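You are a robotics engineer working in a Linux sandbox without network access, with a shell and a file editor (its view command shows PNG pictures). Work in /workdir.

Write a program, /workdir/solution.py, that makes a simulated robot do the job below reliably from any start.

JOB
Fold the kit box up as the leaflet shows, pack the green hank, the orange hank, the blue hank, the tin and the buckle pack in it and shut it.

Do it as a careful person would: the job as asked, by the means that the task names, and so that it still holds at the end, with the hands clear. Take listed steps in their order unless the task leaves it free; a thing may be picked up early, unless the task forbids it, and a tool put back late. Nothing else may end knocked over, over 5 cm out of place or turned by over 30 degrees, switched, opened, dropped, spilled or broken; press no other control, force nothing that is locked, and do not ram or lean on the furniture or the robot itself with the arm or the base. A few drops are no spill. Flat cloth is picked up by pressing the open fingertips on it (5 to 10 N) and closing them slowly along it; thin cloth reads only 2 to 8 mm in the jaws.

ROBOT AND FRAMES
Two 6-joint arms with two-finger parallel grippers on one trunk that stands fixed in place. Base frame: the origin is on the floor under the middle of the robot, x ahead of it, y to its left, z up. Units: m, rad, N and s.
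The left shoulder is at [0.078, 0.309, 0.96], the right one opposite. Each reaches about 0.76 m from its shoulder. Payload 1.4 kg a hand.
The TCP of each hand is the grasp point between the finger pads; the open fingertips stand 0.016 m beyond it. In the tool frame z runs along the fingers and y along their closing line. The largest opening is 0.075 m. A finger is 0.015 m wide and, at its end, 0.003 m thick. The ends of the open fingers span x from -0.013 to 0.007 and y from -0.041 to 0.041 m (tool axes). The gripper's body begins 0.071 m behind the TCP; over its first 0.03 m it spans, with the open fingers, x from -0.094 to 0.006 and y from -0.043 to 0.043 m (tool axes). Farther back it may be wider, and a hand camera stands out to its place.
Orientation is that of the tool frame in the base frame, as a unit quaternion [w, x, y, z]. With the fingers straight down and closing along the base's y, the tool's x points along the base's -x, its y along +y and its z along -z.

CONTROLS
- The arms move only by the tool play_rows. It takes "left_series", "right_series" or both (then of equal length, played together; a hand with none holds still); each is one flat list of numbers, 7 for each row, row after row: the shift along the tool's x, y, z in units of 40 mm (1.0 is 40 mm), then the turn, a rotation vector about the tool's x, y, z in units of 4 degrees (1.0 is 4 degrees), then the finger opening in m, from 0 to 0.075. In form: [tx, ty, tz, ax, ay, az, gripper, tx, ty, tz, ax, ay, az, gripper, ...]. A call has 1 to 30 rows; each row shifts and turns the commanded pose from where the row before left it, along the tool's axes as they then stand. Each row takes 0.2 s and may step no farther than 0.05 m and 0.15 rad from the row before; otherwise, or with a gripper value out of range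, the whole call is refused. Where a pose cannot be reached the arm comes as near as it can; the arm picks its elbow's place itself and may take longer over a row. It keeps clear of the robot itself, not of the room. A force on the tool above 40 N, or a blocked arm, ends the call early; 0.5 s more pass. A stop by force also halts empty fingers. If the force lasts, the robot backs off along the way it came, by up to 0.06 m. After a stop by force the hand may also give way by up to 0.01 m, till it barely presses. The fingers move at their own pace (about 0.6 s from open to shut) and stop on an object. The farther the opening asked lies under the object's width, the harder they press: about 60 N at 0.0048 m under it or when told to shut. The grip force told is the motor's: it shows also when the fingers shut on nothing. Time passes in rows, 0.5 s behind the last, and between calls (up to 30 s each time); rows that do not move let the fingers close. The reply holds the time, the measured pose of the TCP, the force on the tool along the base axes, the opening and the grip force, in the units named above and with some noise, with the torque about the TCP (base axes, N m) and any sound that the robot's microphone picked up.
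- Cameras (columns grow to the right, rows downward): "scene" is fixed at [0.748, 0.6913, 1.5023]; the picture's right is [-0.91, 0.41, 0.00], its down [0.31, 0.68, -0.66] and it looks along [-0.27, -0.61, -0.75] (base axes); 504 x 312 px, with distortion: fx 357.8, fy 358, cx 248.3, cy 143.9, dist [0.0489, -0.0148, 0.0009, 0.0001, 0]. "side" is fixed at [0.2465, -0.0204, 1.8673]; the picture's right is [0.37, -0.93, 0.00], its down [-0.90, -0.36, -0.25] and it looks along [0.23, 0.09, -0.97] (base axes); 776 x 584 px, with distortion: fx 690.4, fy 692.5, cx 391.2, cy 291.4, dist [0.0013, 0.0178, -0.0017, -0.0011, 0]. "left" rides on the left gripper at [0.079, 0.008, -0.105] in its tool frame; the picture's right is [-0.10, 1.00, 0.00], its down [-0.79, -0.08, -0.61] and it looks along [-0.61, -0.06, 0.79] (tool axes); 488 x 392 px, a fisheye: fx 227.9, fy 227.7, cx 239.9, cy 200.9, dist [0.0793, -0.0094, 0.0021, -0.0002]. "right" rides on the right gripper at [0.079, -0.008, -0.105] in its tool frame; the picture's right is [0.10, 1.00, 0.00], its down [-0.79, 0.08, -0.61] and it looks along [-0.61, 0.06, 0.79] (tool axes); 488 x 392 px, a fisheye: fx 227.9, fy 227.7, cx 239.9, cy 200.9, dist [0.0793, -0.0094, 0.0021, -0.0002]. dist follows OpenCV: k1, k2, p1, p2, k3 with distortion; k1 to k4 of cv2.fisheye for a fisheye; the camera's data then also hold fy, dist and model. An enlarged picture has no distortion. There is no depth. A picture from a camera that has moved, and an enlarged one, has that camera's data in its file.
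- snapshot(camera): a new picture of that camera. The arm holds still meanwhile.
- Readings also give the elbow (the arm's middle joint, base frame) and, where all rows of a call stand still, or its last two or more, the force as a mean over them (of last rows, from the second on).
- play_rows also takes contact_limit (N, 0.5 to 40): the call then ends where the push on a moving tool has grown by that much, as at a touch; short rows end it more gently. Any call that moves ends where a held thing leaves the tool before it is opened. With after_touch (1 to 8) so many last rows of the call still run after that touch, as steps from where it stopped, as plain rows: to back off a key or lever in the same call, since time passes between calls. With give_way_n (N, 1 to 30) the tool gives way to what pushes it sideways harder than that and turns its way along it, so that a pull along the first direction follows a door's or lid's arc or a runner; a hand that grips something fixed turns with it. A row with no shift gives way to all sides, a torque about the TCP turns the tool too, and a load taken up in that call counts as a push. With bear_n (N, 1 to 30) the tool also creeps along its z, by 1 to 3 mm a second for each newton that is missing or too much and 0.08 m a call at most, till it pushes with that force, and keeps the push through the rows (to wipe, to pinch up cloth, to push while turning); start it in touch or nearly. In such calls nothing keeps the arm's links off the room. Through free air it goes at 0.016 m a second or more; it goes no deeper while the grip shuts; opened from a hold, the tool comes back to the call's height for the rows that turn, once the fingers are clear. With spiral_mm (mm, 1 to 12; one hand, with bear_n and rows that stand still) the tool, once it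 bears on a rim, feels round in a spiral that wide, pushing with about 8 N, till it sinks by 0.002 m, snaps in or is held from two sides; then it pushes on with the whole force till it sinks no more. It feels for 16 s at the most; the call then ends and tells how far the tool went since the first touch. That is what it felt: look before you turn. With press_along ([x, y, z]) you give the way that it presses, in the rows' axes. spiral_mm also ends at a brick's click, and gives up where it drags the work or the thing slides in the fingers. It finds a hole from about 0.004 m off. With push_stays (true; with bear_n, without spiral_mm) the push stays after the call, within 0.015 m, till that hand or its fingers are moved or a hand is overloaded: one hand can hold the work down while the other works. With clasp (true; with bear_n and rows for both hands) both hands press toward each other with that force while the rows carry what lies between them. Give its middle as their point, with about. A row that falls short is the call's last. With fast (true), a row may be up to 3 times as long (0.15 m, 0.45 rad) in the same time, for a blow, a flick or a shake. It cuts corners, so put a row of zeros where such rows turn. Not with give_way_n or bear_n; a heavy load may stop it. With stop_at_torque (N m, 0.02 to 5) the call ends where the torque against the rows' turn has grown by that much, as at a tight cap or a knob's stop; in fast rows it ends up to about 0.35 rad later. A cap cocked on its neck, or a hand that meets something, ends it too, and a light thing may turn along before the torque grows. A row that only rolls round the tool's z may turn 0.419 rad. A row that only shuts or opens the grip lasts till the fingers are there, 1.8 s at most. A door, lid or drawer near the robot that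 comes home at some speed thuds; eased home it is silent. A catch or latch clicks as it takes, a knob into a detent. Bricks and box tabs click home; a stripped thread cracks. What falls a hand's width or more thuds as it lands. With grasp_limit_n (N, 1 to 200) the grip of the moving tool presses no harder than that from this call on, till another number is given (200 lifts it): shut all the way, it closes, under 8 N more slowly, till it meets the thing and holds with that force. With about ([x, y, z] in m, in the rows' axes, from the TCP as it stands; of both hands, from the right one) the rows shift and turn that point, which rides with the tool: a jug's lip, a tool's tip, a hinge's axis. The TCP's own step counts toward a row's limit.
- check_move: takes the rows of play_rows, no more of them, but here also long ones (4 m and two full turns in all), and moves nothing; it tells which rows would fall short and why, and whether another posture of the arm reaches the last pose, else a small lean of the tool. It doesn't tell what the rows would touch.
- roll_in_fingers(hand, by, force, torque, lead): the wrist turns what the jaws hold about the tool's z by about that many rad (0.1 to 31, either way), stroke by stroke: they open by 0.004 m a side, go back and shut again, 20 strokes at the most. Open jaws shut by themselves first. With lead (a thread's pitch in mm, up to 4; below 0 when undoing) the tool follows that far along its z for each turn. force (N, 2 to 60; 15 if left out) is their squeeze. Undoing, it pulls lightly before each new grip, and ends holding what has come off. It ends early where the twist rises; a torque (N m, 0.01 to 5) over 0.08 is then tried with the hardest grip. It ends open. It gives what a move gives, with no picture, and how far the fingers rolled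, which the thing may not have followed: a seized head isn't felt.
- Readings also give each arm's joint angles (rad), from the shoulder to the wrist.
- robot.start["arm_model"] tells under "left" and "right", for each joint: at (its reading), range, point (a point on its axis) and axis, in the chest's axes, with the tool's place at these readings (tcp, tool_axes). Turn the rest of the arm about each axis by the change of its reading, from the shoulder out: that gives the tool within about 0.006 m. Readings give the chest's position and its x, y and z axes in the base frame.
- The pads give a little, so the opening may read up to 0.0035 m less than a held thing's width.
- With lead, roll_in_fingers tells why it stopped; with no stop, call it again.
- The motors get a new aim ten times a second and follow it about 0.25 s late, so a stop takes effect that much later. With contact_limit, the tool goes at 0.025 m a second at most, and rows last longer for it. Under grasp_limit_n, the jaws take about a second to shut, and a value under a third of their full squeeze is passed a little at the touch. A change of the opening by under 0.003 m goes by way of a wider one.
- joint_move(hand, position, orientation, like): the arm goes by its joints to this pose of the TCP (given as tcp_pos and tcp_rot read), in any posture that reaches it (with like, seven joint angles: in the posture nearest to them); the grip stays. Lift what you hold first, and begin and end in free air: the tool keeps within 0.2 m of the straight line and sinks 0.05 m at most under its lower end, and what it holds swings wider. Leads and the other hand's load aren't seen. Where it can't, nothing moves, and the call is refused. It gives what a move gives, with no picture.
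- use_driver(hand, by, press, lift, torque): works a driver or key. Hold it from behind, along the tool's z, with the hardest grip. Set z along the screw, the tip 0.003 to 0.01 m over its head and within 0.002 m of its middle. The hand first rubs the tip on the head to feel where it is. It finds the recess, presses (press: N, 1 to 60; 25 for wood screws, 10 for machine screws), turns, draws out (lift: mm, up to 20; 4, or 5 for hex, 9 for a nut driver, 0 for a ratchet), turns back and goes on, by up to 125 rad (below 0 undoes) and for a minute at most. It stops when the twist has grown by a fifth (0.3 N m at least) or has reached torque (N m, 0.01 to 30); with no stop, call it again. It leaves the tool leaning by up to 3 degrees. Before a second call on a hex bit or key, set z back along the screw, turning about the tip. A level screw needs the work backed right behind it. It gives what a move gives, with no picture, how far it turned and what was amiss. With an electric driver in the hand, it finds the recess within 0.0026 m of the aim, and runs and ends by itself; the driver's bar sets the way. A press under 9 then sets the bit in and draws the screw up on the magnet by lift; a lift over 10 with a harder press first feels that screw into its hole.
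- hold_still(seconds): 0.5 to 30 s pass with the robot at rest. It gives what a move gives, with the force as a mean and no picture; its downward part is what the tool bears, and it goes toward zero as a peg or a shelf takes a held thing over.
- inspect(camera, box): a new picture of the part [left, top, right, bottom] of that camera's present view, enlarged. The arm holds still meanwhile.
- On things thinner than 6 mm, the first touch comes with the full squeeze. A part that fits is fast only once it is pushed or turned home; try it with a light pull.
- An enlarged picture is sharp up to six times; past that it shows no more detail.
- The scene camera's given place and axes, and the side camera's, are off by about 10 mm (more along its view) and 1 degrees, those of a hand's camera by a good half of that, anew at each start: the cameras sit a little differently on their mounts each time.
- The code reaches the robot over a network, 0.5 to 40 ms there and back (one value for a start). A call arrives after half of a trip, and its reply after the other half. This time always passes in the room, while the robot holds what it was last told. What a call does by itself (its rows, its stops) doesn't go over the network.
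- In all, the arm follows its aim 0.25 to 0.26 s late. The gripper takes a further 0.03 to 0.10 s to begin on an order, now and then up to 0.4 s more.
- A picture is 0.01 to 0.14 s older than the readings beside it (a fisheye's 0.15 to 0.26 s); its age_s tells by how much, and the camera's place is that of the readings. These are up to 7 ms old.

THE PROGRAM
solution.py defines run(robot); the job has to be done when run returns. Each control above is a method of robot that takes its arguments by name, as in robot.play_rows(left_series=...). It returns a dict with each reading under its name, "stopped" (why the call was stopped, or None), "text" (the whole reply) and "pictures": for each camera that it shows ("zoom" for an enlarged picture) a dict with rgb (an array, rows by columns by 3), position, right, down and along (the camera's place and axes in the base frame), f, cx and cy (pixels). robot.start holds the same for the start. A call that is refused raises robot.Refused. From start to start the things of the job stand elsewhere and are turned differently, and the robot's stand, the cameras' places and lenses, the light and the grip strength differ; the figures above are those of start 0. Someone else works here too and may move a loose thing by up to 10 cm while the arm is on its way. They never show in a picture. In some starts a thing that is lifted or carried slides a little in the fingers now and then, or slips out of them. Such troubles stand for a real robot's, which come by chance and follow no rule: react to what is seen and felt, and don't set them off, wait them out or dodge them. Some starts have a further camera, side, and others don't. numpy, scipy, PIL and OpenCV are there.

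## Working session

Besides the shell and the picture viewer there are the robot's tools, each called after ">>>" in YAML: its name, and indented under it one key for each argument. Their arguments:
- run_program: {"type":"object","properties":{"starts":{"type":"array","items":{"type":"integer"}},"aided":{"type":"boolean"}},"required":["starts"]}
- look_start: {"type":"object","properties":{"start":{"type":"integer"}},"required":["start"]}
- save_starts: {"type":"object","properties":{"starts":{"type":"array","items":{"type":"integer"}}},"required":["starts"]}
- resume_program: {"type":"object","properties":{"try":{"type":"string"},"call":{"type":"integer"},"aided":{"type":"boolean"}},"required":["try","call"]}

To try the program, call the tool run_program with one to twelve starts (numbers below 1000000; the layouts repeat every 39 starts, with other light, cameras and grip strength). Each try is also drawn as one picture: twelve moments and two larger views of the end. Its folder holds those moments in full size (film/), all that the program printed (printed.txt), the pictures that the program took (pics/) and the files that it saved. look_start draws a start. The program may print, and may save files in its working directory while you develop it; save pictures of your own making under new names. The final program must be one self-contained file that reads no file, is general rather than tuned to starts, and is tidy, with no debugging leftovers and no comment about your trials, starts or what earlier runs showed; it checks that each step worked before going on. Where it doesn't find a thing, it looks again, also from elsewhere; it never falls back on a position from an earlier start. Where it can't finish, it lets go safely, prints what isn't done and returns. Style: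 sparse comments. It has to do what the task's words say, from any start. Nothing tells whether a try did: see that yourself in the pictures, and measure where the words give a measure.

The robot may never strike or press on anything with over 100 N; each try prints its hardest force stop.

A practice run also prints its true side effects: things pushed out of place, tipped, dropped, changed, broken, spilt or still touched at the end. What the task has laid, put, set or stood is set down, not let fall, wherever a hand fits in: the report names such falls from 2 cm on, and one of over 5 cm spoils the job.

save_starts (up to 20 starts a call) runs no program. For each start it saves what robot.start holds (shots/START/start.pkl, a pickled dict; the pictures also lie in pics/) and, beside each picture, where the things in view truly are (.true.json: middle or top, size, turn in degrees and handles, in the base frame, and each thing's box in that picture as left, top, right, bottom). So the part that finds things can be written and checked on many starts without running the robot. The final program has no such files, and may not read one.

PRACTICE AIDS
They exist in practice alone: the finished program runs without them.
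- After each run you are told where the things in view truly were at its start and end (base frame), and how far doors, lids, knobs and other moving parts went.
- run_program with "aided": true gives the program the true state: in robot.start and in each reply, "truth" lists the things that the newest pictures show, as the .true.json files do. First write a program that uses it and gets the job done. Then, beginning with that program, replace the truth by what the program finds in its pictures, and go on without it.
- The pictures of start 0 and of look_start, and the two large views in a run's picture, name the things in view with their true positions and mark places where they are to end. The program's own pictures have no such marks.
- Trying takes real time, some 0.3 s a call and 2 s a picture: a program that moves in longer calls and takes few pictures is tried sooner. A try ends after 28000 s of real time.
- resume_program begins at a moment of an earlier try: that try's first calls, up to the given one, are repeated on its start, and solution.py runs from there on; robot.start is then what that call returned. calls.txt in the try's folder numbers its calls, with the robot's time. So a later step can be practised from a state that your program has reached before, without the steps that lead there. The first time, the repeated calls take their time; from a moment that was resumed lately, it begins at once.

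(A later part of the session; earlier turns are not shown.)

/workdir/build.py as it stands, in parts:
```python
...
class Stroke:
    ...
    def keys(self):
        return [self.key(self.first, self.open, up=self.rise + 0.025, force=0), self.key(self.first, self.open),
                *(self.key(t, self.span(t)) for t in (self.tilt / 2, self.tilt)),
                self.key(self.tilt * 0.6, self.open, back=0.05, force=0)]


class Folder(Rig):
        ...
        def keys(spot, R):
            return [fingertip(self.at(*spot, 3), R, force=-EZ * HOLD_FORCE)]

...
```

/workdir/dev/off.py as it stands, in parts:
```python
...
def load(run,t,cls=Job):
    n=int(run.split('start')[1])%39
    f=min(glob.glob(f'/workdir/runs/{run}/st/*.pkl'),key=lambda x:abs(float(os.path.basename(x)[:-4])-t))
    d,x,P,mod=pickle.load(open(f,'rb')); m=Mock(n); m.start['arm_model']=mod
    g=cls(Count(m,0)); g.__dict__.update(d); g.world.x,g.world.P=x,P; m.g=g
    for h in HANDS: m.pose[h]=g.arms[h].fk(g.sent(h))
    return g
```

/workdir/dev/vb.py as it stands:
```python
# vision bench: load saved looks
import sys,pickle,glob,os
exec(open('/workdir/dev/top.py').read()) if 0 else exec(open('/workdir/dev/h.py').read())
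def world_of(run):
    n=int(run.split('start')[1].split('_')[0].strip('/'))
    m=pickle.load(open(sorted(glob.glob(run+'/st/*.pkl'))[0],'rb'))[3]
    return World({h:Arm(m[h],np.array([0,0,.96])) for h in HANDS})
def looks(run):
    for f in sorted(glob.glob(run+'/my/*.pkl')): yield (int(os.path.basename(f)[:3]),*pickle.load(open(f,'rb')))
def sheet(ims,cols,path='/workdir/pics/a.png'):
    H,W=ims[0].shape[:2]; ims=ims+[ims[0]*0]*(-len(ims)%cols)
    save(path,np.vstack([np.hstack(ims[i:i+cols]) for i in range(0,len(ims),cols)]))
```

```bash
cd /workdir; python3 dev/cl.py 103_start180/ 100 160 'spot|table' | cut -c1-150; python3 dev/cl.py 103_start193/ 60 130 'spot|table' | cut -c1-150
```

```text
/workdir/runs/103_start180/
101 after R tip 2 -176 85 miss -2 -3 -2 F -0 -1 -2 w 74.7 g 0 {I=18} @303,-0.061,-22,0
slide right 4.078060136187861 (45, 1, 15, 64) [ 0.356 -0.063 6.085]
 look 17 right 0.83 {I=30} [322 -40 339]
110 placed R tip 57 -205 80 miss -3 -1 -1 F -1 0 -1 w 74.7 g 0 {I=21} @314,-0.027,-20,0
slide right 2.5101092563033593 (45, 1, 0, 64) [ 0.4  -0.06  6.283]
 look 18 right 0.91 {I=25} [323 -34 339]
121 slid R tip 174 -121 35 miss 4 -3 -5 F 5 1 4 w 3.3 g 35 {I=31 T=9} @388,-0.021,2,0
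 look 19 right 1.00 {I=28} [398 -30 361]
123 placed R tip 44 -210 77 miss -1 -0 2 F -1 0 -3 w 74.5 g 0 {I=23 T=7} @388,-0.021,2,0
slide right 1.0704898152296114 (0, 1, 0, 52) [ 0.4  -0.06  6.283]
132 slid R tip -2 -185 31 miss 0 -5 -5 F 3 0 0 w 1.9 g 53 {I=36 T=13} @392,-0.037,1,0
 look 21 right 1.00 {T=1 I=31} [402 -44 360]
134 placed R tip -1 -210 69 miss -1 0 1 F 1 0 -2 w 65.7 g 0 {I=23 T=7 F=1} @392,-0.035,1,0
 stroke inner wall flip -1 lean 0 tilt 48 along -1 pin -1.0 shut 4.0
140 gripped R tip -26 -168 2 miss 4 4 2 F 2 -2 24 w 47.3 g 14 {I=15 F=-2} @393,-0.035,1,0
141 eased R tip -26 -168 2 miss 4 4 2 F 1 -2 25 w 47.3 g 15 {} @393,-0.035,1,0
 look 23 right 0.99 {I=22} [402 -44 360]
148 after R tip -21 -178 83 miss -1 -0 -0 F 1 -1 -2 w 75.1 g 0 {I=20 T=4} @393,-0.035,1,0
 stroke inner wall flip -1 lean 20 tilt 48 along 0 pin -1.0 shut 4.0
153 gripped R tip -10 -168 0 miss 10 2 3 F -2 -1 26 w 48.5 g 9 {T=2} @393,-0.035,1,0
 look 25 right 1.00 {I=30} [404 -46 360]
159 after R tip -0 -177 84 miss -0 -1 -1 F 0 0 -2 w 75.3 g 0 {I=28 T=4} @393,-0.035,1,0
159 KEEP bent L tip -75 367 216 miss 3 -2 -1 F 1 0 -1 w 74.9 g 0 R tip -0 -177 84 miss -0 -1 -1 F 0 0 -2 w 75.3 g 0 {} @393,-0.035,1,0
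keep KEEP bent t 159.3 call 118
 stroke right side flip -1 lean 20 tilt 34 along -1 pin 15.0 shut 11.3
/workdir/runs/103_start193/
62 gripped L tip 21 -166 1 miss 1 -1 2 F -3 2 22 w 48.7 g 14 head pan, tilt: [0.257, 1.11] {T=1} @303,0.038,-12,0
 look 9 left 0.94 {I=24} [307 38 348]
68 after L tip 21 -174 78 miss 0 -3 5 F -0 2 -2 w 74.9 g 0 head pan, tilt: [0.257, 1.11] {I=23 T=3} @303,0.038,-12,0
slide right 1.623361001491997 (0, 1, 15, 64) [0.36 0.  6.336]
80 slid R tip 96 -174 37 miss 4 -4 -7 F 3 2 0 w 2.4 g 40 head pan, tilt: [0.257, 1.11] {I=39 T=9} @356,0.026,2,0
 look 11 right 1.00 {I=32} [359 26 362]
82 placed R tip 15 -206 78 miss 1 2 1 F 0 1 -1 w 75.2 g 0 head pan, tilt: [0.257, 1.11] {I=27 T=6} @356,0.026,2,0
slide right 1.1272523541376545 (0, 1, 0, 52) [0.36 0.  6.336]
90 slid R tip 1 -183 29 miss 1 -3 -2 F -1 1 -1 w 2.1 g 44 head pan, tilt: [0.257, 1.11] {I=39 T=10 F=2} @359,0.008,3,0
 look 13 right 1.00 {I=34} [363 9 363]
92 placed R tip -4 -204 70 miss 1 1 -0 F 1 1 -2 w 66.2 g 0 head pan, tilt: [0.257, 1.11] {I=27 T=6} @359,0.008,3,0
 stroke inner wall flip -1 lean 0 tilt 41 along 0 pin -1.0 shut 4.0
99 gripped R tip -4 -164 2 miss 4 1 2 F -2 -2 24 w 46.9 g 9 head pan, tilt: [0.257, 1.11] {T=2 F=-1} @36,0.008,3,0
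100 eased R tip -4 -164 2 miss 4 1 2 F -1 -3 24 w 46.9 g 9 head pan, tilt: [0.257, 1.11] {} @36,0.008,3,0
107 after R tip -1 -179 84 miss 1 1 -1 F -1 -1 -2 w 74.6 g 0 head pan, tilt: [0.257, 1.11] {I=32} @36,0.008,3,0
107 KEEP bent L tip -14 313 215 miss 3 -2 -1 F -0 -1 -1 w 74.9 g 0 R tip -1 -179 84 miss 1 1 -1 F -1 -1 -2 w 74.6 g 0 head pan, tilt: [0.257, 1.11] {}
keep KEEP bent t 106.7 call 79
 stroke right side flip 1 lean 0 tilt 34 along 1 pin 15.0 shut 11.3
113 gripped L tip 119 52 -3 miss 1 3 4 F 5 -2 22 w 70.0 g 14 head pan, tilt: [0.257, 1.11] {} @361,0.008,3,0
114 eased L tip 120 52 -3 miss 1 3 4 F -2 4 21 w 70.0 g 14 head pan, tilt: [0.257, 1.11] {} @361,0.008,3,0
 look 18 left 0.97 {Rs=7} [366 10 363]
121 after L tip 117 58 82 miss 1 -3 0 F 0 0 -2 w 74.8 g 0 head pan, tilt: [0.257, 1.11] {Rs=7 T=4} @364,0.008,3,0
 stroke right side flip 1 lean -20 tilt 34 along 0 pin 15.2 shut 11.4
126 gripped L tip 118 1 -1 miss 2 -1 3 F 2 -1 22 w 67.1 g 12 head pan, tilt: [0.257, 1.11] {} @365,0.008,3,0
WHY ['head pan, tilt: [0.257, 1.11]', '', 'stopped in row 12 (left hand): the force on the tool passed its limit at 40 N ']
stopped 
129 stop L tip 119 -1 23 miss 0 -0 0 F 1 -1 -0 w 49.2 g 0 R tip -51 -328 216 miss -0 -0 0 F 0 -0 0 w 74.6 g 0 head pan, tilt: [0.257, 1.11] {Rs=22} @3
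 look 20 left 0.98 {Rs=21} [359 10 363]
```

```bash
cd /workdir; python3 dev/cl.py 103_start193/ 425 610 'spot|table' | cut -c1-330; grep -n "^table" runs/103_start193/log.txt | cut -c1-150
```

```text
/workdir/runs/103_start193/
427 rolled R tip 7 -108 122 miss -3 1 2 F 1 1 2 w 74.4 g 0 head pan, tilt: [0.257, 1.11] {Rfe=90} @4,-0.003,6,0
427 KEEP tray L tip -6 51 2 miss 1 -2 1 F -0 1 20 w 0.0 g 39 R tip 7 -108 122 miss -3 1 2 F 1 1 2 w 74.4 g 0 head pan, tilt: [0.257, 1.11] {} @4,-0.003,6,0
keep KEEP tray t 427.2 call 288
 stroke left wing flip -1 lean -20 tilt 34 along 0 pin 23.0 shut 17.3
435 gripped L tip -111 228 1 miss 3 -1 1 F -5 2 25 w 63.5 g 14 head pan, tilt: [0.257, 1.11] {Lbe=94} @395,-0.003,6,0
 look 81 left 0.93 {Lw=38} [396 -2 366]
441 after L tip -107 226 82 miss 0 0 1 F 1 -2 -1 w 74.6 g 0 head pan, tilt: [0.257, 1.11] {} @394,-0.003,6,0
 look 83 left 1.00 {Lw=2} [395 -2 366]
 look 84 left 0.86 {Lw=-9} [395 -15 366]
 stroke left wing flip -1 lean -20 tilt 34 along 0 pin 23.0 shut 17.2
460 gripped L tip -110 223 1 miss 2 5 1 F -4 0 26 w 62.9 g 13 head pan, tilt: [0.257, 1.11] {} @394,-0.013,6,0
 look 85 left 0.93 {Lw=38} [394 -13 366]
466 after L tip -108 223 83 miss 0 2 0 F 2 -2 -1 w 74.8 g 0 head pan, tilt: [0.257, 1.11] {} @392,-0.013,6,0
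 look 86 right 0.99 {Lw=1} [395 -14 366]
 stroke left wing flip -1 lean -20 tilt 34 along 0 pin 23.0 shut 17.2
482 gripped L tip -111 226 1 miss 3 1 1 F -3 1 21 w 66.2 g 12 head pan, tilt: [0.257, 1.11] {} @39,-0.014,6,0
 look 88 left 0.94 {Lw=34} [391 -15 366]
489 after L tip -105 226 86 miss -1 3 -3 F 2 -3 -0 w 75.1 g 0 head pan, tilt: [0.257, 1.11] {Lw=5} @389,-0.015,6,0
WHY ["left hand out of reach, approached as far as the arm can: row 13 (row 13: the arm would meet the robot's body; short by 0.005 m and 0.052 rad)", 'head pan, tilt: [0.257, 1.11]', '']
TROUBLE raise the left wing an arm fell short of its aim
 look 89 right 0.99 {Lw=8} [391 -14 366]
 stroke left wing flip -1 lean -20 tilt 34 along 0 pin 23.2 shut 17.4
515 gripped L tip -109 228 1 miss 1 -1 1 F -3 -0 23 w 66.1 g 9 head pan, tilt: [0.257, 1.11] {} @388,-0.015,6,0
 look 91 left 0.99 {Lw=23} [392 -15 366]
521 after L tip -113 225 86 miss 1 2 -3 F -1 -1 -1 w 75.0 g 0 head pan, tilt: [0.257, 1.11] {Lw=19} @39,-0.016,6,0
WHY ["left hand out of reach, approached as far as the arm can: row 19 (row 19: the arm would meet the robot's body; short by 0.012 m and 0.052 rad)", 'head pan, tilt: [0.257, 1.11]', '']
TROUBLE raise the left wing an arm fell short of its aim
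 look 92 right 1.00 {Lw=20} [392 -16 366]
detour ['right', 'left']
TROUBLE raise the left wing the robot is in its own way
WHY ["left hand out of reach, approached as far as the arm can: row 14 (row 14: the arm would meet the robot's body; short by 0.008 m and 0.052 rad)", 'head pan, tilt: [0.257, 1.11]', '']
TROUBLE raise the left wing an arm fell short of its aim
WHY ["left hand out of reach, approached as far as the arm can: row 9 (row 9: the arm would meet the robot's body; short by 0.006 m and 0.035 rad)", 'head pan, tilt: [0.257, 1.11]', '']
TROUBLE raise the left wing an arm fell short of its aim
detour ['right', 'left']
TROUBLE raise the left wing the robot is in its own way
GAVE UP could not raise the left wing
602 end L tip -24 341 217 miss 0 -1 -2 F 3 -1 2 w 75.0 g 0 R tip -91 -299 215 miss 3 2 -1 F 2 -0 -0 w 74.9 g 0 head pan, tilt: [0.257, 1.11] {} @39,-0.016,6,0
7:table [ 0.169 -0.432  0.9    0.57 ] leaflet [ 0.546 -0.015] 2 home [0.36  0.    6.336] [('gree', 0.96, 0.461, -0.256), ('oran', 0.8, 0.223, -0.252),
```

```bash
cd /workdir; sed -n '290,430p' runs/103_start193/calls.txt | cut -c1-150 | awk 'NR>30' | head -120
```

```text
320 488.6 s play_rows
321 488.6 s snapshot
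322 492.8 s check_move
323 496.0 s play_rows
324 498.7 s play_rows
325 499.4 s joint_move
326 503.0 s play_rows
327 503.7 s joint_move
328 503.7 s check_move
329 506.4 s play_rows
330 506.4 s snapshot
331 506.5 s snapshot
332 506.5 s check_move
333 508.2 s play_rows
334 508.2 s snapshot
335 508.2 s snapshot
336 509.2 s check_move
337 511.2 s play_rows
338 511.2 s snapshot
339 511.3 s check_move
340 515.0 s play_rows
341 520.0 s play_rows
342 521.3 s play_rows
343 521.3 s snapshot
344 526.1 s check_move
345 526.1 s check_move
346 526.2 s check_move
347 530.5 s play_rows
348 533.2 s play_rows
349 533.9 s joint_move
350 537.7 s play_rows
351 538.4 s joint_move
352 538.5 s check_move
353 541.0 s play_rows
354 541.0 s snapshot
355 541.0 s snapshot
356 541.0 s check_move
357 542.8 s play_rows
358 542.8 s snapshot
359 542.8 s snapshot
360 548.6 s check_move
361 548.6 s check_move
362 548.6 s check_move
363 548.7 s check_move
364 550.4 s play_rows
365 550.4 s check_move
366 552.1 s play_rows
367 552.2 s check_move
368 552.2 s check_move
369 552.2 s check_move
370 552.2 s check_move
371 552.2 s check_move
372 552.2 s check_move
373 552.2 s check_move
374 552.2 s check_move
375 552.3 s check_move
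376 557.1 s check_move
377 557.1 s check_move
378 557.1 s check_move
379 557.1 s check_move
380 557.1 s check_move
381 560.4 s play_rows
382 563.1 s play_rows
383 563.9 s joint_move
384 566.6 s play_rows
385 567.3 s joint_move
386 567.4 s check_move
387 569.9 s play_rows
388 569.9 s snapshot
389 569.9 s snapshot
390 570.0 s check_move
391 571.7 s play_rows
392 571.7 s snapshot
393 571.7 s snapshot
394 577.2 s check_move
395 579.5 s play_rows
396 582.3 s play_rows
397 583.0 s joint_move
398 585.5 s play_rows
399 586.2 s joint_move
400 586.3 s check_move
401 589.6 s play_rows
402 589.6 s snapshot
403 589.6 s snapshot
404 589.6 s check_move
405 591.4 s play_rows
406 591.4 s snapshot
407 591.4 s snapshot
408 596.8 s check_move
409 596.8 s check_move
410 596.8 s check_move
411 596.9 s check_move
412 596.9 s check_move
413 598.6 s play_rows
414 598.6 s check_move
415 600.3 s play_rows
416 600.4 s check_move
417 600.4 s check_move
418 600.4 s check_move
419 600.4 s check_move
420 600.4 s check_move
421 600.4 s check_move
422 600.5 s check_move
423 600.5 s check_move
424 600.5 s check_move
425 600.5 s check_move
426 601.6 s play_rows
427 601.6 s snapshot
```

View /workdir/runs/103_start193/film.png

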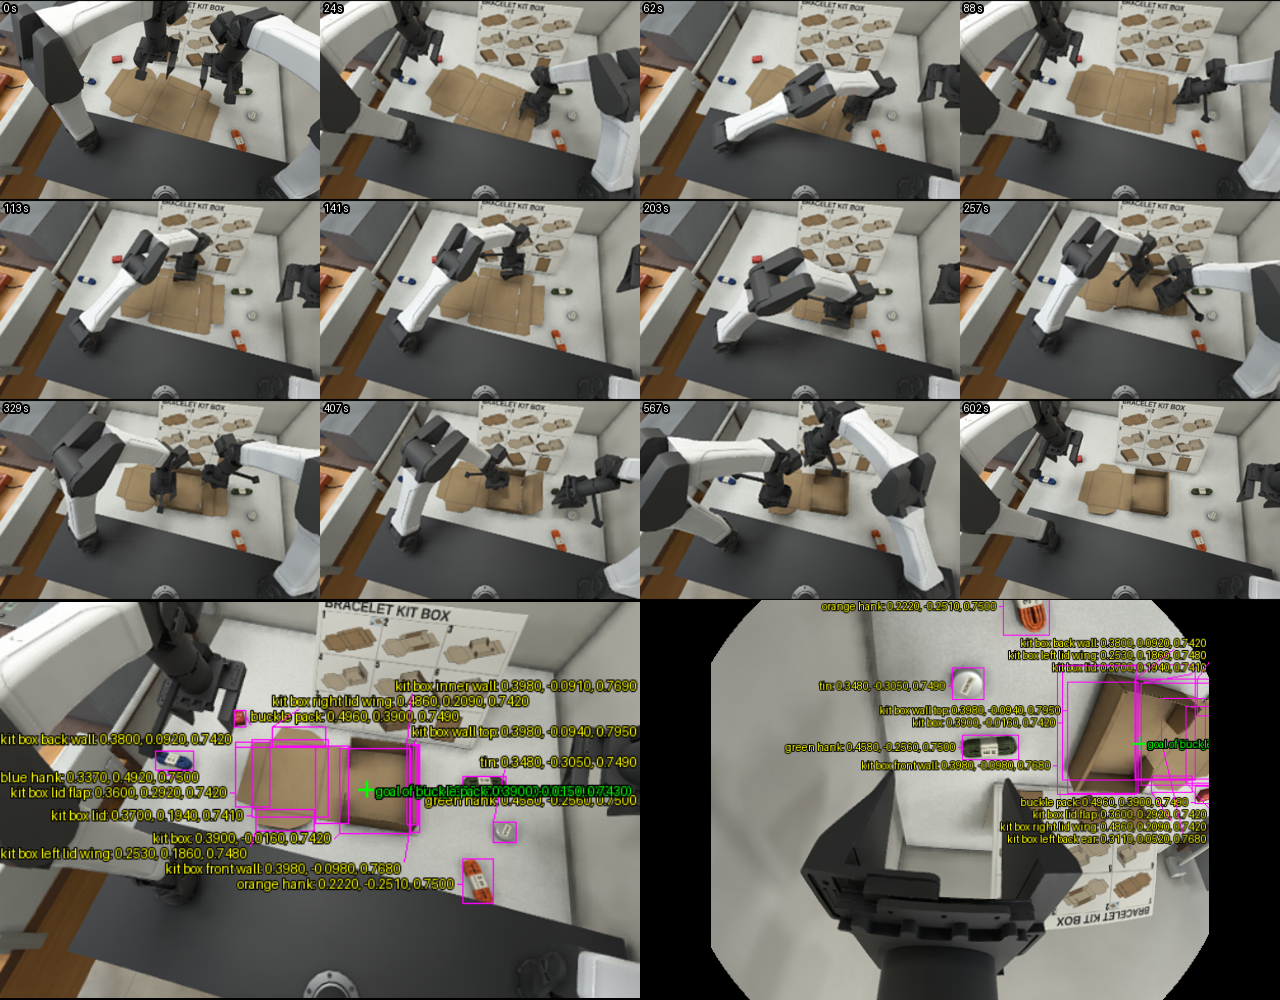

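```bash
cd /workdir; sed -n 95,200p src/a_geometry.py; ls dev; ls runs/063*/ | head -30; grep -l "probe.pkl" dev/*.py /tmp/*.py 2>/dev/null
```

```text
    """Kinematics of one arm as its motors read."""

    def __init__(self, model, chest):
        self.q0 = np.array(model["at"])[JOINTS]
        self.limits = np.array(model["range"])[JOINTS]
        self.points = np.array(model["point"])[JOINTS] + chest
        self.axes = unit(np.array(model["axis"])[JOINTS])
        self.p = np.array(model["tcp"]) + chest
        u, _, v = np.linalg.svd(np.array(model["tool_axes"]).T)
        self.R = u @ v
        P, A = self.points, self.axes
        self.out = unit(np.cross(A[1], EZ))
        self.wrist = P[5] + A[5] * (A[5] @ (P[4] - P[5]))
        fore = unit(P[3] - P[2])
        bow = P[2] + 0.06 * turn(A[1], -76) @ fore
        nose = unit(P[4] - self.wrist)
        self.body = [(1, P[1] + (P[2] - P[1]) * s, 0.042) for s in (0.3, 0.55, 0.8)]
        self.body += [(2, P[2], 0.055), (2, bow, 0.055)]
        self.body += [(2, bow + (P[3] - bow) * s, 0.038) for s in (0.25, 0.45, 0.65)]
        self.body += [(2, P[3] - fore * 0.028 + np.cross(fore, A[1]) * 0.045, 0.04), (2, P[3], 0.047)]
        self.body += [(3, self.wrist + nose * 0.068, 0.035), (3, (P[3] + self.wrist) / 2 + nose * 0.05, 0.034),
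                      (4, self.wrist, 0.038)]

    def fk(self, q, full=False):
        R, t, P, A = np.eye(3), np.zeros(3), [], []
        for point, axis, angle in zip(self.points, self.axes, q - self.q0):
            P.append(R @ point + t)
            A.append(R @ axis)
            E = expm(axis * angle)
            t, R = t + R @ (point - E @ point), R @ E
        pose = R @ self.p + t, R @ self.R
        return (*pose, np.array(P), np.array(A)) if full else pose

    def jacobian(self, q):
        p, R, P, A = self.fk(q, True)
        return p, R, np.vstack([np.cross(A, p - P).T, A.T])

    def ik(self, p, R):
        """Joint angles for many poses, and how far each stays inside the joints' ranges (rad)."""
        p, R = np.reshape(p, (-1, 3)), np.reshape(R, (-1, 3, 3))
        P, A = self.points, self.axes
        wrist = p + R @ (self.R.T @ (self.wrist - self.p)) - P[0]
        swing = wrap(np.arctan2(wrist[:, 1], wrist[:, 0]) - np.arctan2(self.out[1], self.out[0]))
        back = turns(EZ, -swing)
        M = back @ R @ self.R.T

        def flat(v):
            return v @ self.out + 1j * v[..., 2]

        z = M @ A[5]
        side = A[1] @ np.cross(A[4], A[5])
        d5 = (np.arcsin(np.clip(z @ A[1], -1, 1)) - np.arcsin(A[1] @ A[5])) * np.sign(side)
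        E5 = turns(A[4], d5)
        pitch = -np.angle(flat(z) / flat(E5 @ A[5]))
        rest = (turns(A[1], pitch) @ E5).transpose(0, 2, 1) @ M @ A[4]
        d6 = np.arctan2(np.cross(A[4], rest) @ A[5], rest @ A[4])
        goal = flat(np.einsum("nij,nj->ni", back, wrist) + P[0] - P[1]) - flat(self.wrist - P[3]) * np.exp(-1j * pitch)
        upper, fore = flat(P[2] - P[1]), flat(P[3] - P[2])
        cos = (abs(goal) ** 2 - abs(upper) ** 2 - abs(fore) ** 2) / (2 * abs(upper) * abs(fore))
        d3 = np.arccos(cos.clip(-1, 1)) + np.angle(fore / upper)
        d2 = -np.angle(goal / (upper + fore * np.exp(-1j * d3)))
        middle = self.limits.mean(1)
        q = middle + wrap(self.q0 + np.c_[swing * A[0][2], d2, d3, pitch - d2 - d3, d5, d6] - middle)
        room = np.minimum(q - self.limits[:, 0], self.limits[:, 1] - q).min(1)
        return q, np.minimum(room, np.where(cos < 1, np.arccos(cos.clip(-1, 1)), 1 - cos) - 0.3)

    def refine(self, p, R, q):
        for _ in range(20):
            a, B, J = self.jacobian(q)
            miss = np.r_[p - a, 0.2 * logm(R @ B.T)]
            if norm(miss) < 5e-5:
                break
            J[3:] *= 0.2
            q = q + J.T @ np.linalg.solve(J @ J.T + 1e-4 * np.eye(6), miss)
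        return q

    def spheres(self, Q, width=OPEN, laden=False):
        """Centres (pose, sphere, 3) and radii of the spheres that cover the arm and its hand."""
        Q = np.reshape(Q, (-1, 6)) - self.q0
        R, t, links = np.eye(3), np.zeros(3), []
        for point, axis, angles in zip(self.points, self.axes, Q.T):
            E = turns(axis, angles)
            t, R = t + (R @ (point - E @ point)[..., None])[..., 0], R @ E
            links.append((R, t))
        hand = np.vstack([hand_spheres(width), mm([(x, 0, 4, 14) for x in (-33, 0, 33)])[:3 * laden]])
        parts = self.body + [(5, self.p + self.R @ s[:3], s[3]) for s in hand]
        return np.stack([links[k][0] @ c + links[k][1] for k, c, _ in parts], 1), np.array([r for *_, r in parts])


def project(camera, points):
    view = np.array([camera["right"], camera["down"], camera["along"]])
    x, y, z = np.moveaxis((np.asarray(points, float) - camera["position"]) @ view.T, -1, 0)
    k = camera.get("dist")
    if camera.get("model") == "fisheye":
        r = np.hypot(x, y) + 1e-12
        a = np.arctan2(r, z)
        scale = a * np.polyval([k[3], k[2], k[1], k[0], 1], a * a) / r
        u, v = x * scale, y * scale
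    else:
        u, v = x / np.maximum(z, 1e-3), y / np.maximum(z, 1e-3)
        if k is not None:
            r2 = np.minimum(u * u + v * v, 2)
            g = np.polyval([k[4], k[1], k[0], 1], r2)
            u, v = (u * g + 2 * k[2] * u * v + k[3] * (r2 + 2 * u * u),
                    v * g + k[2] * (r2 + 2 * v * v) + 2 * k[3] * u * v)
    return np.stack([camera["f"] * u + camera["cx"], camera.get("fy", camera["f"]) * v + camera["cy"]], -1)
__pycache__
base.py
build.py
cl.py
core.py
d1.py
dry.py
ears.py
ed.py
exp.py
fake.py
fullrun.py
h.py
last.py
ld.py
lg.sh
lib.py
mock.py
model.py
off.py
pre.py
res.py
scenes.pkl
sides.py
sm.py
sv.py
t1.py
t2.py
t3.py
t4.py
t5.py
t6.py
t7.py
top.py
vb.py
runs/063_start0/:
calls.txt
film
film.png
log.txt
pics
printed.txt
probe.pkl
solution.py

runs/063_start1/:
calls.txt
film
film.png
log.txt
pics
printed.txt
probe.pkl
solution.py

runs/063_start10/:
calls.txt
film
film.png
log.txt
pics
printed.txt
probe.pkl
solution.py

dev/t4.py
/tmp/b1.py
/tmp/b2.py
/tmp/fit.py
```

```bash
cd /workdir; grep -h "WHY" runs/10[13]_*/log.txt runs/09[5-9]*/log.txt | grep -o "([^()]*would[^()]*)" | sed 's/row [0-9]*: //; s/; short.*//' | sort | uniq -c; grep -h "WHY.*short\|WHY.*reach" runs/103_start159/log.txt runs/103_start180/log.txt | cut -c1-330; grep -L "head pan" runs/103_*/log.txt
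```

```text
      8 (the arm would meet the other arm
     10 (the arm would meet the robot's body
WHY ['right hand out of reach, approached as far as the arm can: row 7 (row 7: the arm would meet the other arm; short by 0.016 m and 0.0 rad)', 'stops so far: 2, the hardest at 40 N']
WHY ['right hand out of reach, approached as far as the arm can: row 5 (row 5: the arm would meet the other arm; short by 0.028 m and 0.017 rad)', 'stops so far: 2, the hardest at 40 N']
WHY ['left hand out of reach, approached as far as the arm can: row 6 (row 6: the arm would meet the other arm; short by 0.016 m and 0.0 rad)', 'stops so far: 2, the hardest at 40 N']
WHY ['left hand out of reach, approached as far as the arm can: row 5 (row 5: the arm would meet the other arm; short by 0.031 m and 0.017 rad)', 'stops so far: 2, the hardest at 40 N']
WHY ['left hand out of reach, approached as far as the arm can: row 5 (row 5: the arm would meet the other arm; short by 0.029 m and 0.017 rad)', 'stops so far: 2, the hardest at 40 N']
WHY ['right hand out of reach, approached as far as the arm can: row 1 (row 1: joint 4 at its end (1 is at the shoulder); short by 0.0 m and 0.052 rad)', 'stops so far: 1, the hardest at 40 N']
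runs/103_start159/log.txt
runs/103_start160/log.txt
runs/103_start161/log.txt
runs/103_start163/log.txt
runs/103_start165/log.txt
runs/103_start180/log.txt
runs/103_start189/log.txt
```

```bash
cd /workdir; cat runs/063_start0/solution.py; cat /tmp/fit.py; sed -n 78,94p src/a_geometry.py; python3 - <<'EOF'
import pickle
d=pickle.load(open('/workdir/runs/063_start0/probe.pkl','rb')); print(type(d),len(d)); print(d[0] if isinstance(d,list) else d.keys())
EOF
python3 - <<'EOF'
import pickle,glob
for n in range(39):
    s=pickle.load(open(f'/workdir/shots/{n}/start.pkl','rb')); print(n,[k for k in s if 'head' in k],[round(x,3) for x in s['chest position']],end='; ')
EOF
```

```text
exec(open('/workdir/dev/h.py').read())
import re
def run(robot):
    t0=time.time(); log('wall start',t0)
    g=Dev(robot); rng=np.random.default_rng(int(abs(robot.start['left_tcp_pos'][0])*1e4)); out=[]
    def probe(h,P,R):
        poses=[g.arms[h].fk(g.sent(h))]+[(p,R) for p in P]
        rows=np.array([[*(A.T@(b-a)/.04),*(logm(A.T@B)/rad(4)),g.width[h]] for (a,A),(b,B) in zip(poses,poses[1:])]).round(5)
        try: t=robot.check_move(**{h+'_series':rows.ravel().tolist()})['text']
        except robot.Refused as e: t='refused '+str(e)
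        return t
    def rot(): return upright(rng.uniform(0,360),rng.uniform(0,45),turn(EZ,rng.uniform(0,360))@EX)
    g.go({'left':Key(np.array([.35,.45,.95]),DOWN,0.),'right':Key(np.array([.42,-.15,.85]),DOWN,0.)})
    n=0
    while n<40:
        R=rot(); p=np.array([.42,rng.uniform(-.2,.1),rng.uniform(.75,.84)]); X=p-np.outer(np.arange(0,.3,.004),EX)
        Q,room=g.arms['right'].ik(X,[R]*len(X)); c,r=g.arms['right'].spheres(Q,0.); gap=gaps(TRUNK,c[:,FOREARM:],r[FOREARM:])
        k=np.flatnonzero(gap<.06)
        if not len(k) or k[0]<1 or k[0]+24>len(X) or room[:k[0]+20].min()<.05: continue
        idx=[0]+list(range(k[0],k[0]+24)); t=probe('right',X[idx],R); n+=1
        out.append(('trunk',Q[idx],None,t))
    for j in range(4):
        while True:
            R=rot(); p=np.array([.43,-.1,.8]); q,room=g.arms['right'].ik(p,R)
            if room[0]>.2 and g.clearance('right',q,0.,[TABLE_TOP])[0]>.03: break
        g.go({'left':Key(np.array([.42,.3,.9]),DOWN,0.),'right':Key(p,R,0.)}); n=0
        while n<14:
            R=rot(); p=np.array([rng.uniform(.36,.5),.3,rng.uniform(.76,.92)]); X=p-np.outer(np.arange(0,.45,.004),EY)
            Q,room=g.arms['left'].ik(X,[R]*len(X)); gap=g.apart(Q,g.sent('right'),(0.,0.)); k=np.flatnonzero(gap<.06)
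            if not len(k) or k[0]<1 or k[0]+24>len(X) or room[:k[0]+20].min()<.05: continue
            idx=[0]+list(range(k[0],k[0]+24)); t=probe('left',X[idx],R); n+=1
            out.append(('arm',Q[idx],(g.sent('right'),g.q['right']),t))
    pickle.dump(out,open('probe.pkl','wb')); log('wall probes',time.time()); g.wait(20); log('wall end',time.time())
exec(open('/workdir/dev/h.py').read()); exec(open('/workdir/dev/mock.py').read())
import re
from scipy.optimize import least_squares
def frames(arm,q):
    p,R,P,A=arm.fk(q,True)
    # link frames: forearm (origin J4, x along forearm), link4 (origin wrist), link5 (origin wrist), tool
    wrist=P[5]+A[5]*(A[5]@(P[4]-P[5]))
    f=unit(P[3]-P[2]); F2=(np.c_[f,A[1],np.cross(f,A[1])],P[3])
    n=unit(P[4]-wrist); z=unit(P[5]-wrist); F3=(np.c_[n,A[3],np.cross(n,A[3])],wrist)
    F4=(np.c_[n,np.cross(z,n),z],wrist)
    return [F2,F3,F4,(R,p)]
g=Dev(Mock(10)); arm=g.arms['left']; q=arm.q0; Fr=frames(arm,q); c,r=arm.spheres(q,0.)
link={5:0,6:0,7:0,8:0,9:0,10:1,11:1,12:2}; link.update({i:3 for i in range(13,len(r))})
L=np.array([link[i] for i in range(5,len(r))]); X0=np.array([[*(Fr[link[i]][0].T@(c[0,i]-Fr[link[i]][1])),r[i]] for i in range(5,len(r))])
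print((X0*1e3).round())
T=[];Am=[]
for f in glob.glob('/workdir/runs/06[34]*/probe.pkl'):
    n=int(f.split('start')[1].split('/')[0]); g=Dev(Mock(n))
    for kind,Q,o,t in pickle.load(open(f,'rb')):
        m=re.search(r'\(row (\d+): ([^;]*);',t); k=int(m.group(1))-1 if m else None
        if k is not None and (k<2 or 'meet' not in m.group(2)): continue
        qs=[((Q[k]+Q[k-1])/2,0)] if k else [(Q[j],1) for j in (-1,-5)]
        for q,ineq in qs:
            if kind=='trunk': T.append((frames(g.arms['right'],q),ineq))
            else: Am.append((frames(g.arms['left'],q),frames(g.arms['right'],o[0]),ineq))
def stack(F): return np.array([[f[0] for f in x] for x in F])[:,L],np.array([[f[1] for f in x] for x in F])[:,L]
TR,Tt=stack([x[0] for x in T]); Ti=np.array([x[1] for x in T]); AR,At=stack([x[0] for x in Am]); BR,Bt=stack([x[1] for x in Am]); Ai=np.array([x[2] for x in Am])
def res(v,show=False,soft=.002):
    X=X0+v[:-3].reshape(-1,4); tr=v[-3:]
    C=np.einsum('nsij,sj->nsi',TR,X[:,:3])+Tt
    top,bot,fr=.92+tr[0],.8+tr[1],.158+tr[2]
    d=np.stack([C[...,0]-fr,np.maximum(C[...,2]-top,bot-C[...,2])],-1); gt=norm(np.maximum(d,0),axis=-1)+np.minimum(d.max(-1),0)-X[:,3]
    a=np.einsum('nsij,sj->nsi',AR,X[:,:3])+At; b=np.einsum('nsij,sj->nsi',BR,X[:,:3])+Bt
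    ga=(norm(a[:,:,None]-b[:,None],axis=3)-X[:,3][:,None]-X[:,3]).reshape(len(a),-1)
    sm=lambda G:G.min(1)-soft*np.log(np.exp(-(G-G.min(1)[:,None])/soft).sum(1))
    gt,ga=sm(gt),sm(ga)
    if show:
        for nm,G,I in (('trunk',gt,Ti),('arm',ga,Ai)): print(nm,'hit',(np.percentile(G[I==0],[0,5,25,50,75,95,100])*1e3).round(),'free',(np.percentile(G[I==1],[0,5,25,50])*1e3).round())
    return np.r_[np.where(Ti,np.minimum(gt,0),gt)/.003,np.where(Ai,np.minimum(ga,0),ga)/.003,v/.012]
v=np.zeros(X0.size+3); res(v,True,1e-4)
s=least_squares(res,v,loss='soft_l1',max_nfev=25); res(s.x,True,1e-4)
for l,a,b in zip(L,X0,X0+s.x[:-3].reshape(-1,4)): print(l,(a*1e3).round(),(b*1e3).round())
print(s.x[-3:])
    return np.c_[np.cross(y, z), y, z]


def wrap(a):
    return (a + np.pi) % (2 * np.pi) - np.pi


def hand_spheres(width):
    """Centre and radius of the spheres that cover a hand, in its tool frame."""
    rows = [(x, y, -90, 27) for x in (-70, -18) for y in (-29, 29)]
    rows += [(-45, 0, -125, 36), (81, 0, -108, 26), (50, 0, -115, 14), (20, 0, -120, 12)]
    for x, y, z, r in ((-38, 12, -56, 17), (-10, 11, -45, 15), (-8, 5, -20, 12), (-4, 2, -3, 9), (-3, 1.5, 10, 6)):
        rows += [(x, side * (width * 500 + y), z, r) for side in (-1, 1)]
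    return mm(rows)


class Arm:
<class 'list'> 96
('trunk', array([[ 0.43439735,  0.65304321,  1.99408794,  0.078716  ,  1.36229281,
         1.34209564],
       [ 0.57176513,  0.4463622 ,  2.39531991, -0.13861325,  1.41928435,
         1.46915346],
       [ 0.57918559,  0.43850211,  2.41031905, -0.14676647,  1.4224389 ,
         1.47594602],
       [ 0.58677835,  0.43069707,  2.42518673, -0.15484391,  1.42567366,
         1.48288967],
       [ 0.59454858,  0.42294699,  2.43992251, -0.1628441 ,  1.42899117,
         1.48998882],
       [ 0.60250159,  0.41525183,  2.45452574, -0.1707654 ,  1.432394  ,
         1.497248  ],
       [ 0.61064286,  0.40761164,  2.46899562, -0.17860594,  1.43588484,
         1.5046719 ],
       [ 0.61897806,  0.40002652,  2.48333113, -0.18636369,  1.43946642,
         1.51226534],
       [ 0.62751298,  0.39249667,  2.49753111, -0.19403637,  1.44314156,
         1.52003329],
       [ 0.63625361,  0.38502234,  2.51159418, -0.20162149,  1.44691317,
         1.52798087],
       [ 0.64520609,  0.37760386,  2.52551877, -0.20911634,  1.45078421,
         1.53611333],
       [ 0.65437672,  0.37024165,  2.53930312, -0.21651792,  1.45475771,
         1.5444361 ],
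       [ 0.66377198,  0.36293618,  2.55294525, -0.22382301,  1.45883679,
         1.55295473],
       [ 0.6733985 ,  0.35568801,  2.56644298, -0.23102811,  1.46302461,
         1.56167495],
       [ 0.68326307,  0.34849779,  2.57979391, -0.23812941,  1.46732442,
         1.57060261],
       [ 0.69337265,  0.34136624,  2.5929954 , -0.24512282,  1.47173949,
         1.57974375],
       [ 0.70373433,  0.33429417,  2.60604462, -0.25200394,  1.47627319,
         1.58910451],
       [ 0.71435534,  0.32728246,  2.61893845, -0.25876801,  1.48092888,
         1.59869121],
       [ 0.72524307,  0.32033209,  2.63167357, -0.26540995,  1.48570999,
         1.60851031],
       [ 0.736405  ,  0.31344415,  2.64424639, -0.2719243 ,  1.49061998,
         1.61856839],
       [ 0.74784874,  0.30661978,  2.65665305, -0.27830522,  1.49566229,
         1.62887217],
       [ 0.75958197,  0.29986024,  2.66888944, -0.2845465 ,  1.50084039,
         1.63942851],
       [ 0.77161248,  0.29316691,  2.68095117, -0.29064148,  1.50615774,
         1.65024435],
       [ 0.78394809,  0.28654123,  2.69283356, -0.29658309,  1.51161774,
         1.66132677],
       [ 0.79659664,  0.27998478,  2.70453165, -0.30236382,  1.51722377,
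         1.67268291]]), None, 'every row is in reach')
0 [] [-0.0, 0.0, 0.96]; 1 [] [-0.0, 0.0, 0.96]; 2 [] [-0.0, 0.0, 0.96]; 3 [] [-0.0, 0.0, 0.96]; 4 [] [0.0, 0.0, 0.96]; 5 [] [-0.0, -0.0, 0.96]; 6 [] [0.0, -0.0, 0.96]; 7 [] [0.0, -0.0, 0.96]; 8 [] [-0.0, -0.0, 0.96]; 9 [] [-0.0, -0.0, 0.96]; 10 [] [0.0, 0.0, 0.96]; 11 [] [0.0, -0.0, 0.96]; 12 [] [-0.0, -0.0, 0.96]; 13 [] [0.0, 0.0, 0.96]; 14 [] [0.0, -0.0, 0.96]; 15 [] [-0.0, -0.0, 0.96]; 16 [] [0.0, -0.0, 0.96]; 17 [] [-0.0, -0.0, 0.96]; 18 [] [0.0, -0.0, 0.96]; 19 [] [-0.0, 0.0, 0.96]; 20 [] [-0.0, -0.0, 0.96]; 21 [] [0.0, 0.0, 0.96]; 22 [] [-0.0, 0.0, 0.96]; 23 [] [0.0, 0.0, 0.96]; 24 [] [-0.0, -0.0, 0.96]; 25 [] [-0.0, -0.0, 0.96]; 26 [] [0.0, -0.0, 0.96]; 27 [] [-0.0, -0.0, 0.96]; 28 [] [0.0, -0.0, 0.96]; 29 [] [-0.0, 0.0, 0.96]; 30 [] [-0.0, 0.0, 0.96]; 31 [] [-0.0, 0.0, 0.96]; 32 [] [0.0, 0.0, 0.96]; 33 [] [0.0, -0.0, 0.96]; 34 [] [0.0, -0.0, 0.96]; 35 [] [0.0, 0.0, 0.96]; 36 [] [0.0, -0.0, 0.96]; 37 [] [0.0, -0.0, 0.96]; 38 [] [-0.0, 0.0, 0.96]; 
```

```bash
cd /workdir; python3 - <<'EOF'
import pickle,glob
d=pickle.load(open('/workdir/runs/063_start0/probe.pkl','rb'))
for k,Q,o,t in [x for x in d if 'every' not in x[3]][:3]+[x for x in d if 'every' not in x[3]][-3:]: print(k,repr(t))
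EOF
cat dev/off.py; cat dev/mock.py | head -60
```

```text
trunk "right hand would fall short: row 21, 22, 23, 24, 25 (row 21: the arm would meet the robot's body; short by 0.005 m and 0.0 rad; no clear posture reaches the last pose from here; it does with the tool turned by [-0.122, 0.192, -0.14] rad about the base axes)"
trunk "right hand would fall short: row 17, 18, 19, 20, 21, 22, 23, 24, 25 (row 17: the arm would meet the robot's body; short by 0.005 m and 0.0 rad; no clear posture reaches the last pose from here; it does with the tool turned by [0.157, 0.506, 0.0] rad about the base axes)"
trunk "right hand would fall short: row 19, 20, 21, 22, 23, 24, 25 (row 19: the arm would meet the robot's body; short by 0.007 m and 0.0 rad; no clear posture reaches the last pose from here; it does with the tool turned by [-0.175, 0.489, 0.0] rad about the base axes)"
arm 'left hand would fall short: row 25 (row 25: the arm would meet the other arm; short by 0.005 m and 0.0 rad; no clear posture reaches the last pose from here; it does with the tool turned by [-0.14, 0.209, -0.052] rad about the base axes)'
arm 'left hand would fall short: row 20, 21, 22, 23, 24, 25 (row 20: the arm would meet the other arm; short by 0.006 m and 0.0 rad; no clear posture reaches the last pose from here; it does with the tool turned by [-0.262, -0.052, 0.0] rad about the base axes)'
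arm 'left hand would fall short: row 24, 25 (row 24: the arm would meet the other arm; short by 0.006 m and 0.0 rad; no clear posture reaches the last pose from here; it does with the tool turned by [-0.157, 0.192, 0.07] rad about the base axes)'
# offline: a Job from a checkpoint, for planning checks.  g=load('090_start36',404)
exec(open('/workdir/dev/vb.py').read()); exec(open('/workdir/dev/mock.py').read())
def load(run,t,cls=Job):
    n=int(run.split('start')[1])%39
    f=min(glob.glob(f'/workdir/runs/{run}/st/*.pkl'),key=lambda x:abs(float(os.path.basename(x)[:-4])-t))
    d,x,P,mod=pickle.load(open(f,'rb')); m=Mock(n); m.start['arm_model']=mod
    g=cls(Count(m,0)); g.__dict__.update(d); g.world.x,g.world.P=x,P; m.g=g
    for h in HANDS: m.pose[h]=g.arms[h].fk(g.sent(h))
    return g
class Mock:
    class Refused(Exception): pass
    def __init__(s,n):
        s.start=pickle.load(open(f'/workdir/shots/{n}/start.pkl','rb')); s.t=0; s.n=0
        s.arms={h:Arm(s.start['arm_model'][h],np.array(s.start['chest position'])) for h in HANDS}
        s.q={h:np.array(s.start[h+'_joint angles'])[JOINTS] for h in HANDS}; s.w={h:OPEN for h in HANDS}; s.pose={}; s.g=None; s.wid=None
        for h in HANDS:
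            s.pose[h]=np.array(s.start[h+'_tcp_pos']),Rotation.from_quat(np.roll(s.start[h+'_tcp_rot'],-1)).as_matrix()
    def reply(s):
        r={'t':s.t,'stopped':None,'text':''}
        for h in HANDS:
            q=s.g.aim[h] if s.g else s.q[h]; p,R=s.arms[h].fk(q)
            r.update({h+'_tcp_pos':p,h+'_tcp_rot':np.roll(Rotation.from_matrix(R).as_quat(),1),h+'_joint angles':np.insert(q,2,0),h+'_width':s.wid(h) if s.wid else s.w[h],h+'_grip_force':0,h+'_contact_force':[0,0,0]})
        return r
    def play_rows(s,**k):
        s.n+=1
        for h in HANDS:
            if h+'_series' not in k: continue
            rows=np.reshape(k[h+'_series'],(-1,7)); assert len(rows)<=30; f=3 if k.get('fast') else 1
            for r in rows:
                assert norm(r[:3])*.04<=.05*f and norm(r[3:6])*rad(4)<=.15*f and 0<=r[6]<=.075,r
                p,R=s.pose[h]; s.pose[h]=p+R@r[:3]*.04,R@expm(r[3:6]*rad(4)); s.w[h]=r[6]
                q,room=s.arms[h].ik(*s.pose[h]); s.q[h]=q[0]; L=s.arms[h].limits
                if (q<L[:,0]-.01).any() or (q>L[:,1]+.01).any(): print('LIMIT',h,q)
        s.t+=.5+.2*len(rows); return s.reply()
    def hold_still(s,seconds): s.t+=seconds; return s.reply()
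    def snapshot(s,camera):
        c=dict(s.start['pictures'][camera]); c['rgb']=c['rgb']*0; return {**s.reply(),'pictures':{camera:c}}
    def check_move(s,**k): return {'text':'every row is in reach'}
    def joint_move(s,hand,position,orientation,like=None):
        s.pose[hand]=np.array(position),Rotation.from_quat(np.roll(orientation,-1)).as_matrix(); s.t+=1; return s.reply()
```

```bash
cd /workdir; python3 dev/cl.py 103_start159/ 430 650 'spot|table' | cut -c1-260
```

```text
/workdir/runs/103_start159/
430 after L tip -127 248 78 miss -0 -1 -1 F 0 1 -2 w 0.0 g 34 {Lw=101} @423,-0.059,-2,0
430 KEEP left wing L tip -127 248 78 miss -0 -1 -1 F 0 1 -2 w 0.0 g 34 R tip 14 157 -1 miss 5 3 4 F 1 1 20 w 0.0 g 34 {} @423,-0.059,-2,0
keep KEEP left wing t 429.8 call 285
 look 82 left 0.85 {Lw=98} [413 -63 -3]
 stroke right wing flip -1 lean 0 tilt 34 along 0 pin 23.0 shut 17.3
437 gripped L tip 108 230 -5 miss 0 -3 6 F 4 1 20 w 69.8 g 14 {} @426,-0.066,-3,0
 look 83 left 1.00 {Lw=101 Rw=8} [414 -66 -3]
444 after L tip 107 232 83 miss 0 -2 -1 F -1 -0 -2 w 74.8 g 0 {Rw=6} @426,-0.066,-3,0
 stroke right wing flip -1 lean 0 tilt 34 along 0 pin 23.3 shut 17.5
449 gripped L tip 104 229 -6 miss 4 -2 8 F 6 -1 20 w 69.9 g 15 {Rw=8} @426,-0.066,-3,0
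450 eased L tip 107 230 -4 miss 1 -3 6 F 1 0 20 w 69.9 g 14 {} @426,-0.066,-3,0
WHY ['', 'stopped in row 12 (left hand): the force on the tool passed its limit at 40 N ']
stopped 
453 stop L tip 103 227 20 miss -0 -0 0 F 1 -1 3 w 49.8 g 0 R tip -68 -259 217 miss -0 0 0 F -1 -0 -1 w 0.0 g 35 {Rw=27} @422,-0.067,-1,0
 look 85 left 0.88 {Rw=26} [410 -66 -0]
462 after L tip 120 224 20 miss 4 -2 12 F 5 -0 -1 w 69.9 g 0 {} @422,-0.067,-1,0
detour ['right', 'left']
TROUBLE raise the right wing the robot is in its own way
overfold right wing 168 left 0.84 0 [ 0.259 -0.  -0.966] 1
WHY ['', 'stopped in row 5 (left hand): the force on the tool passed its limit at 40 N ']
stopped 
479 stop L tip 154 231 3 miss -0 0 0 F -2 0 0 w 0.2 g 0 R tip -22 162 5 miss -0 -0 0 F 1 1 1 w 0.0 g 39 {} @422,-0.067,-1,0
gauge right wing 24 12
486 after L tip 165 226 42 miss 0 2 3 F -1 0 1 w 20.0 g 0 {} @419,-0.071,0,0
overfold right wing 176 left 0.91 1 [ 0.259 -0.  -0.966] 1
504 over 173 L tip 73 249 4 miss -7 -0 3 F 5 -2 8 w 0.0 g 39 R tip -27 156 -2 miss 7 5 5 F -0 1 20 w 0.2 g 38 {Rw=172} @42,-0.071,0,0
 look 92 left 0.99 {Rw=101} [410 -69 0]
506 after L tip 125 249 78 miss -0 -0 1 F 0 -0 -0 w 0.0 g 39 {Rw=101} @42,-0.071,0,0
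506 KEEP right wing L tip 125 249 78 miss -0 -0 1 F 0 -0 -0 w 0.0 g 39 R tip -27 156 -2 miss 8 5 5 F -0 1 19 w 0.2 g 39 {} @42,-0.071,0,0
keep KEEP right wing t 506.5 call 348
 stroke flap flip 1 lean 0 tilt 34 along 0 pin 22.6 shut 17.0
514 gripped L tip -1 302 -3 miss 1 -3 5 F -1 1 22 w 67.7 g 12 {} @421,-0.077,0,0
 look 95 left 0.98 {flap=17} [410 -73 0]
520 after L tip 2 295 84 miss -2 -0 -1 F -1 -1 -2 w 74.9 g 0 {flap=17} @421,-0.075,0,0
 stroke flap flip 1 lean -20 tilt 48 along 0 pin 24.0 shut 18.0
526 gripped L tip -8 298 -1 miss 8 -1 5 F -1 0 25 w 65.7 g 10 {} @421,-0.075,0,0
 look 97 left 0.99 {flap=29} [411 -79 0]
532 after L tip 1 307 84 miss -1 -1 -1 F -0 -0 -2 w 74.9 g 0 {flap=30} @422,-0.081,0,0
overfold flap 94 left 0.07 0 [ 0. 0. -1.] 1
548 over 97 L tip -1 284 32 miss 1 7 -1 F -2 5 -1 w 0.0 g 39 R tip -4 159 -2 miss 5 0 5 F 1 1 19 w 0.2 g 38 {flap=102} @422,-0.081,1,0
 look 100 left 0.97 {flap=58} [411 -79 1]
551 after L tip 0 340 58 miss -0 0 -0 F -0 -0 -2 w 0.0 g 39 {flap=58} @422,-0.081,1,0
551 KEEP flap L tip 0 340 58 miss -0 0 -0 F -0 -0 -2 w 0.0 g 39 R tip -4 160 -2 miss 5 -0 5 F 2 3 19 w 0.2 g 38 {} @422,-0.081,1,0
keep KEEP flap t 550.7 call 375
raise left (-1, 1, -25)
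568 up L tip -100 159 143 miss 6 -42 2 F -3 10 -5 w 1.9 g 50 R tip -4 -20 10 miss 4 1 -7 F -0 -1 24 w 0.2 g 38 {Lw=91 I=100 T=79 lid=20} @421,-0.083,1,10
 look 104 left 0.87 {B=6 lid=2} [411 -82 1]
gauge left back ear 81 37
 look 105 left 0.98 {Lbe=81} [409 -82 1]
gauge right back ear 99 31
WHY ['right hand out of reach, approached as far as the arm can: row 7 (row 7: the arm would meet the other arm; short by 0.016 m and 0.0 rad)', '']
TROUBLE raise the lid an arm fell short of its aim
WHY ['right hand out of reach, approached as far as the arm can: row 5 (row 5: the arm would meet the other arm; short by 0.028 m and 0.017 rad)', '']
 look 107 right 0.94 {B=4 lid=4 Lbe=78 Lw=106 Rbe=100} [410 -82 1]
detour ['right', 'left']
 look 108 right 0.91 {Lbe=85} [409 -82 1]
gauge left back ear 78 36
 look 110 left 1.00 {Lbe=78} [410 -85 1]
left back ear left (-1, 18, -10)
603 ear L tip -98 34 23 miss -1 2 -1 F -1 3 1 w 13.0 g 12 {Lbe=172 B=4} @42,-0.082,1,0
WHY ['left hand out of reach, approached as far as the arm can: row 6 (row 6: the arm would meet the other arm; short by 0.016 m and 0.0 rad)', '']
stopped an arm fell short of its aim
605 stop L tip -93 95 55 miss 0 -0 -0 F -0 -1 -2 w 44.3 g 0 R tip -2 15 -1 miss 1 -2 4 F 1 1 19 w 0.0 g 38 {Lbe=100} @42,-0.08,0,0
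WHY ['left hand out of reach, approached as far as the arm can: row 5 (row 5: the arm would meet the other arm; short by 0.031 m and 0.017 rad)', '']
TROUBLE raise the lid an arm fell short of its aim
WHY ['left hand out of reach, approached as far as the arm can: row 5 (row 5: the arm would meet the other arm; short by 0.029 m and 0.017 rad)', '']
detour ['left', 'right']
 look 111 right 0.95 {Lw=109} [409 -79 -0]
 look 113 left 0.80 {Lbe=76 Rbe=98} [411 -81 -0]
gauge left back ear 105 32
 look 114 left 0.93 {B=8 Lbe=105} [411 -82 -0]
left back ear left (-1, 0, -10)
 look 115 left 0.69 {lid=2 flap=56} [411 -81 -0]
raise left (-1, 1, -25)
642 up L tip -97 145 142 miss 6 -28 3 F -3 7 -5 w 2.0 g 50 R tip -1 -25 3 miss -1 6 0 F 1 1 22 w 0.0 g 37 {lid=-7} @421,-0.081,-1,4
 look 116 left 0.75 {B=23 lid=-3} [411 -79 -0]
644 KEEP raised L tip -92 202 146 miss 1 0 -0 F -0 -0 -2 w 40.0 g 0 R tip -0 -28 1 miss -2 7 2 F 0 3 21 w 0.0 g 37 {} @421,-0.081,0,1
keep KEEP raised t 644.4 call 449
pack green hank right 0.23 (0, -1, 0, 0, 0, 0) 0.54 ((-64, 4), 270, -1, np.int64(0), 0)
```

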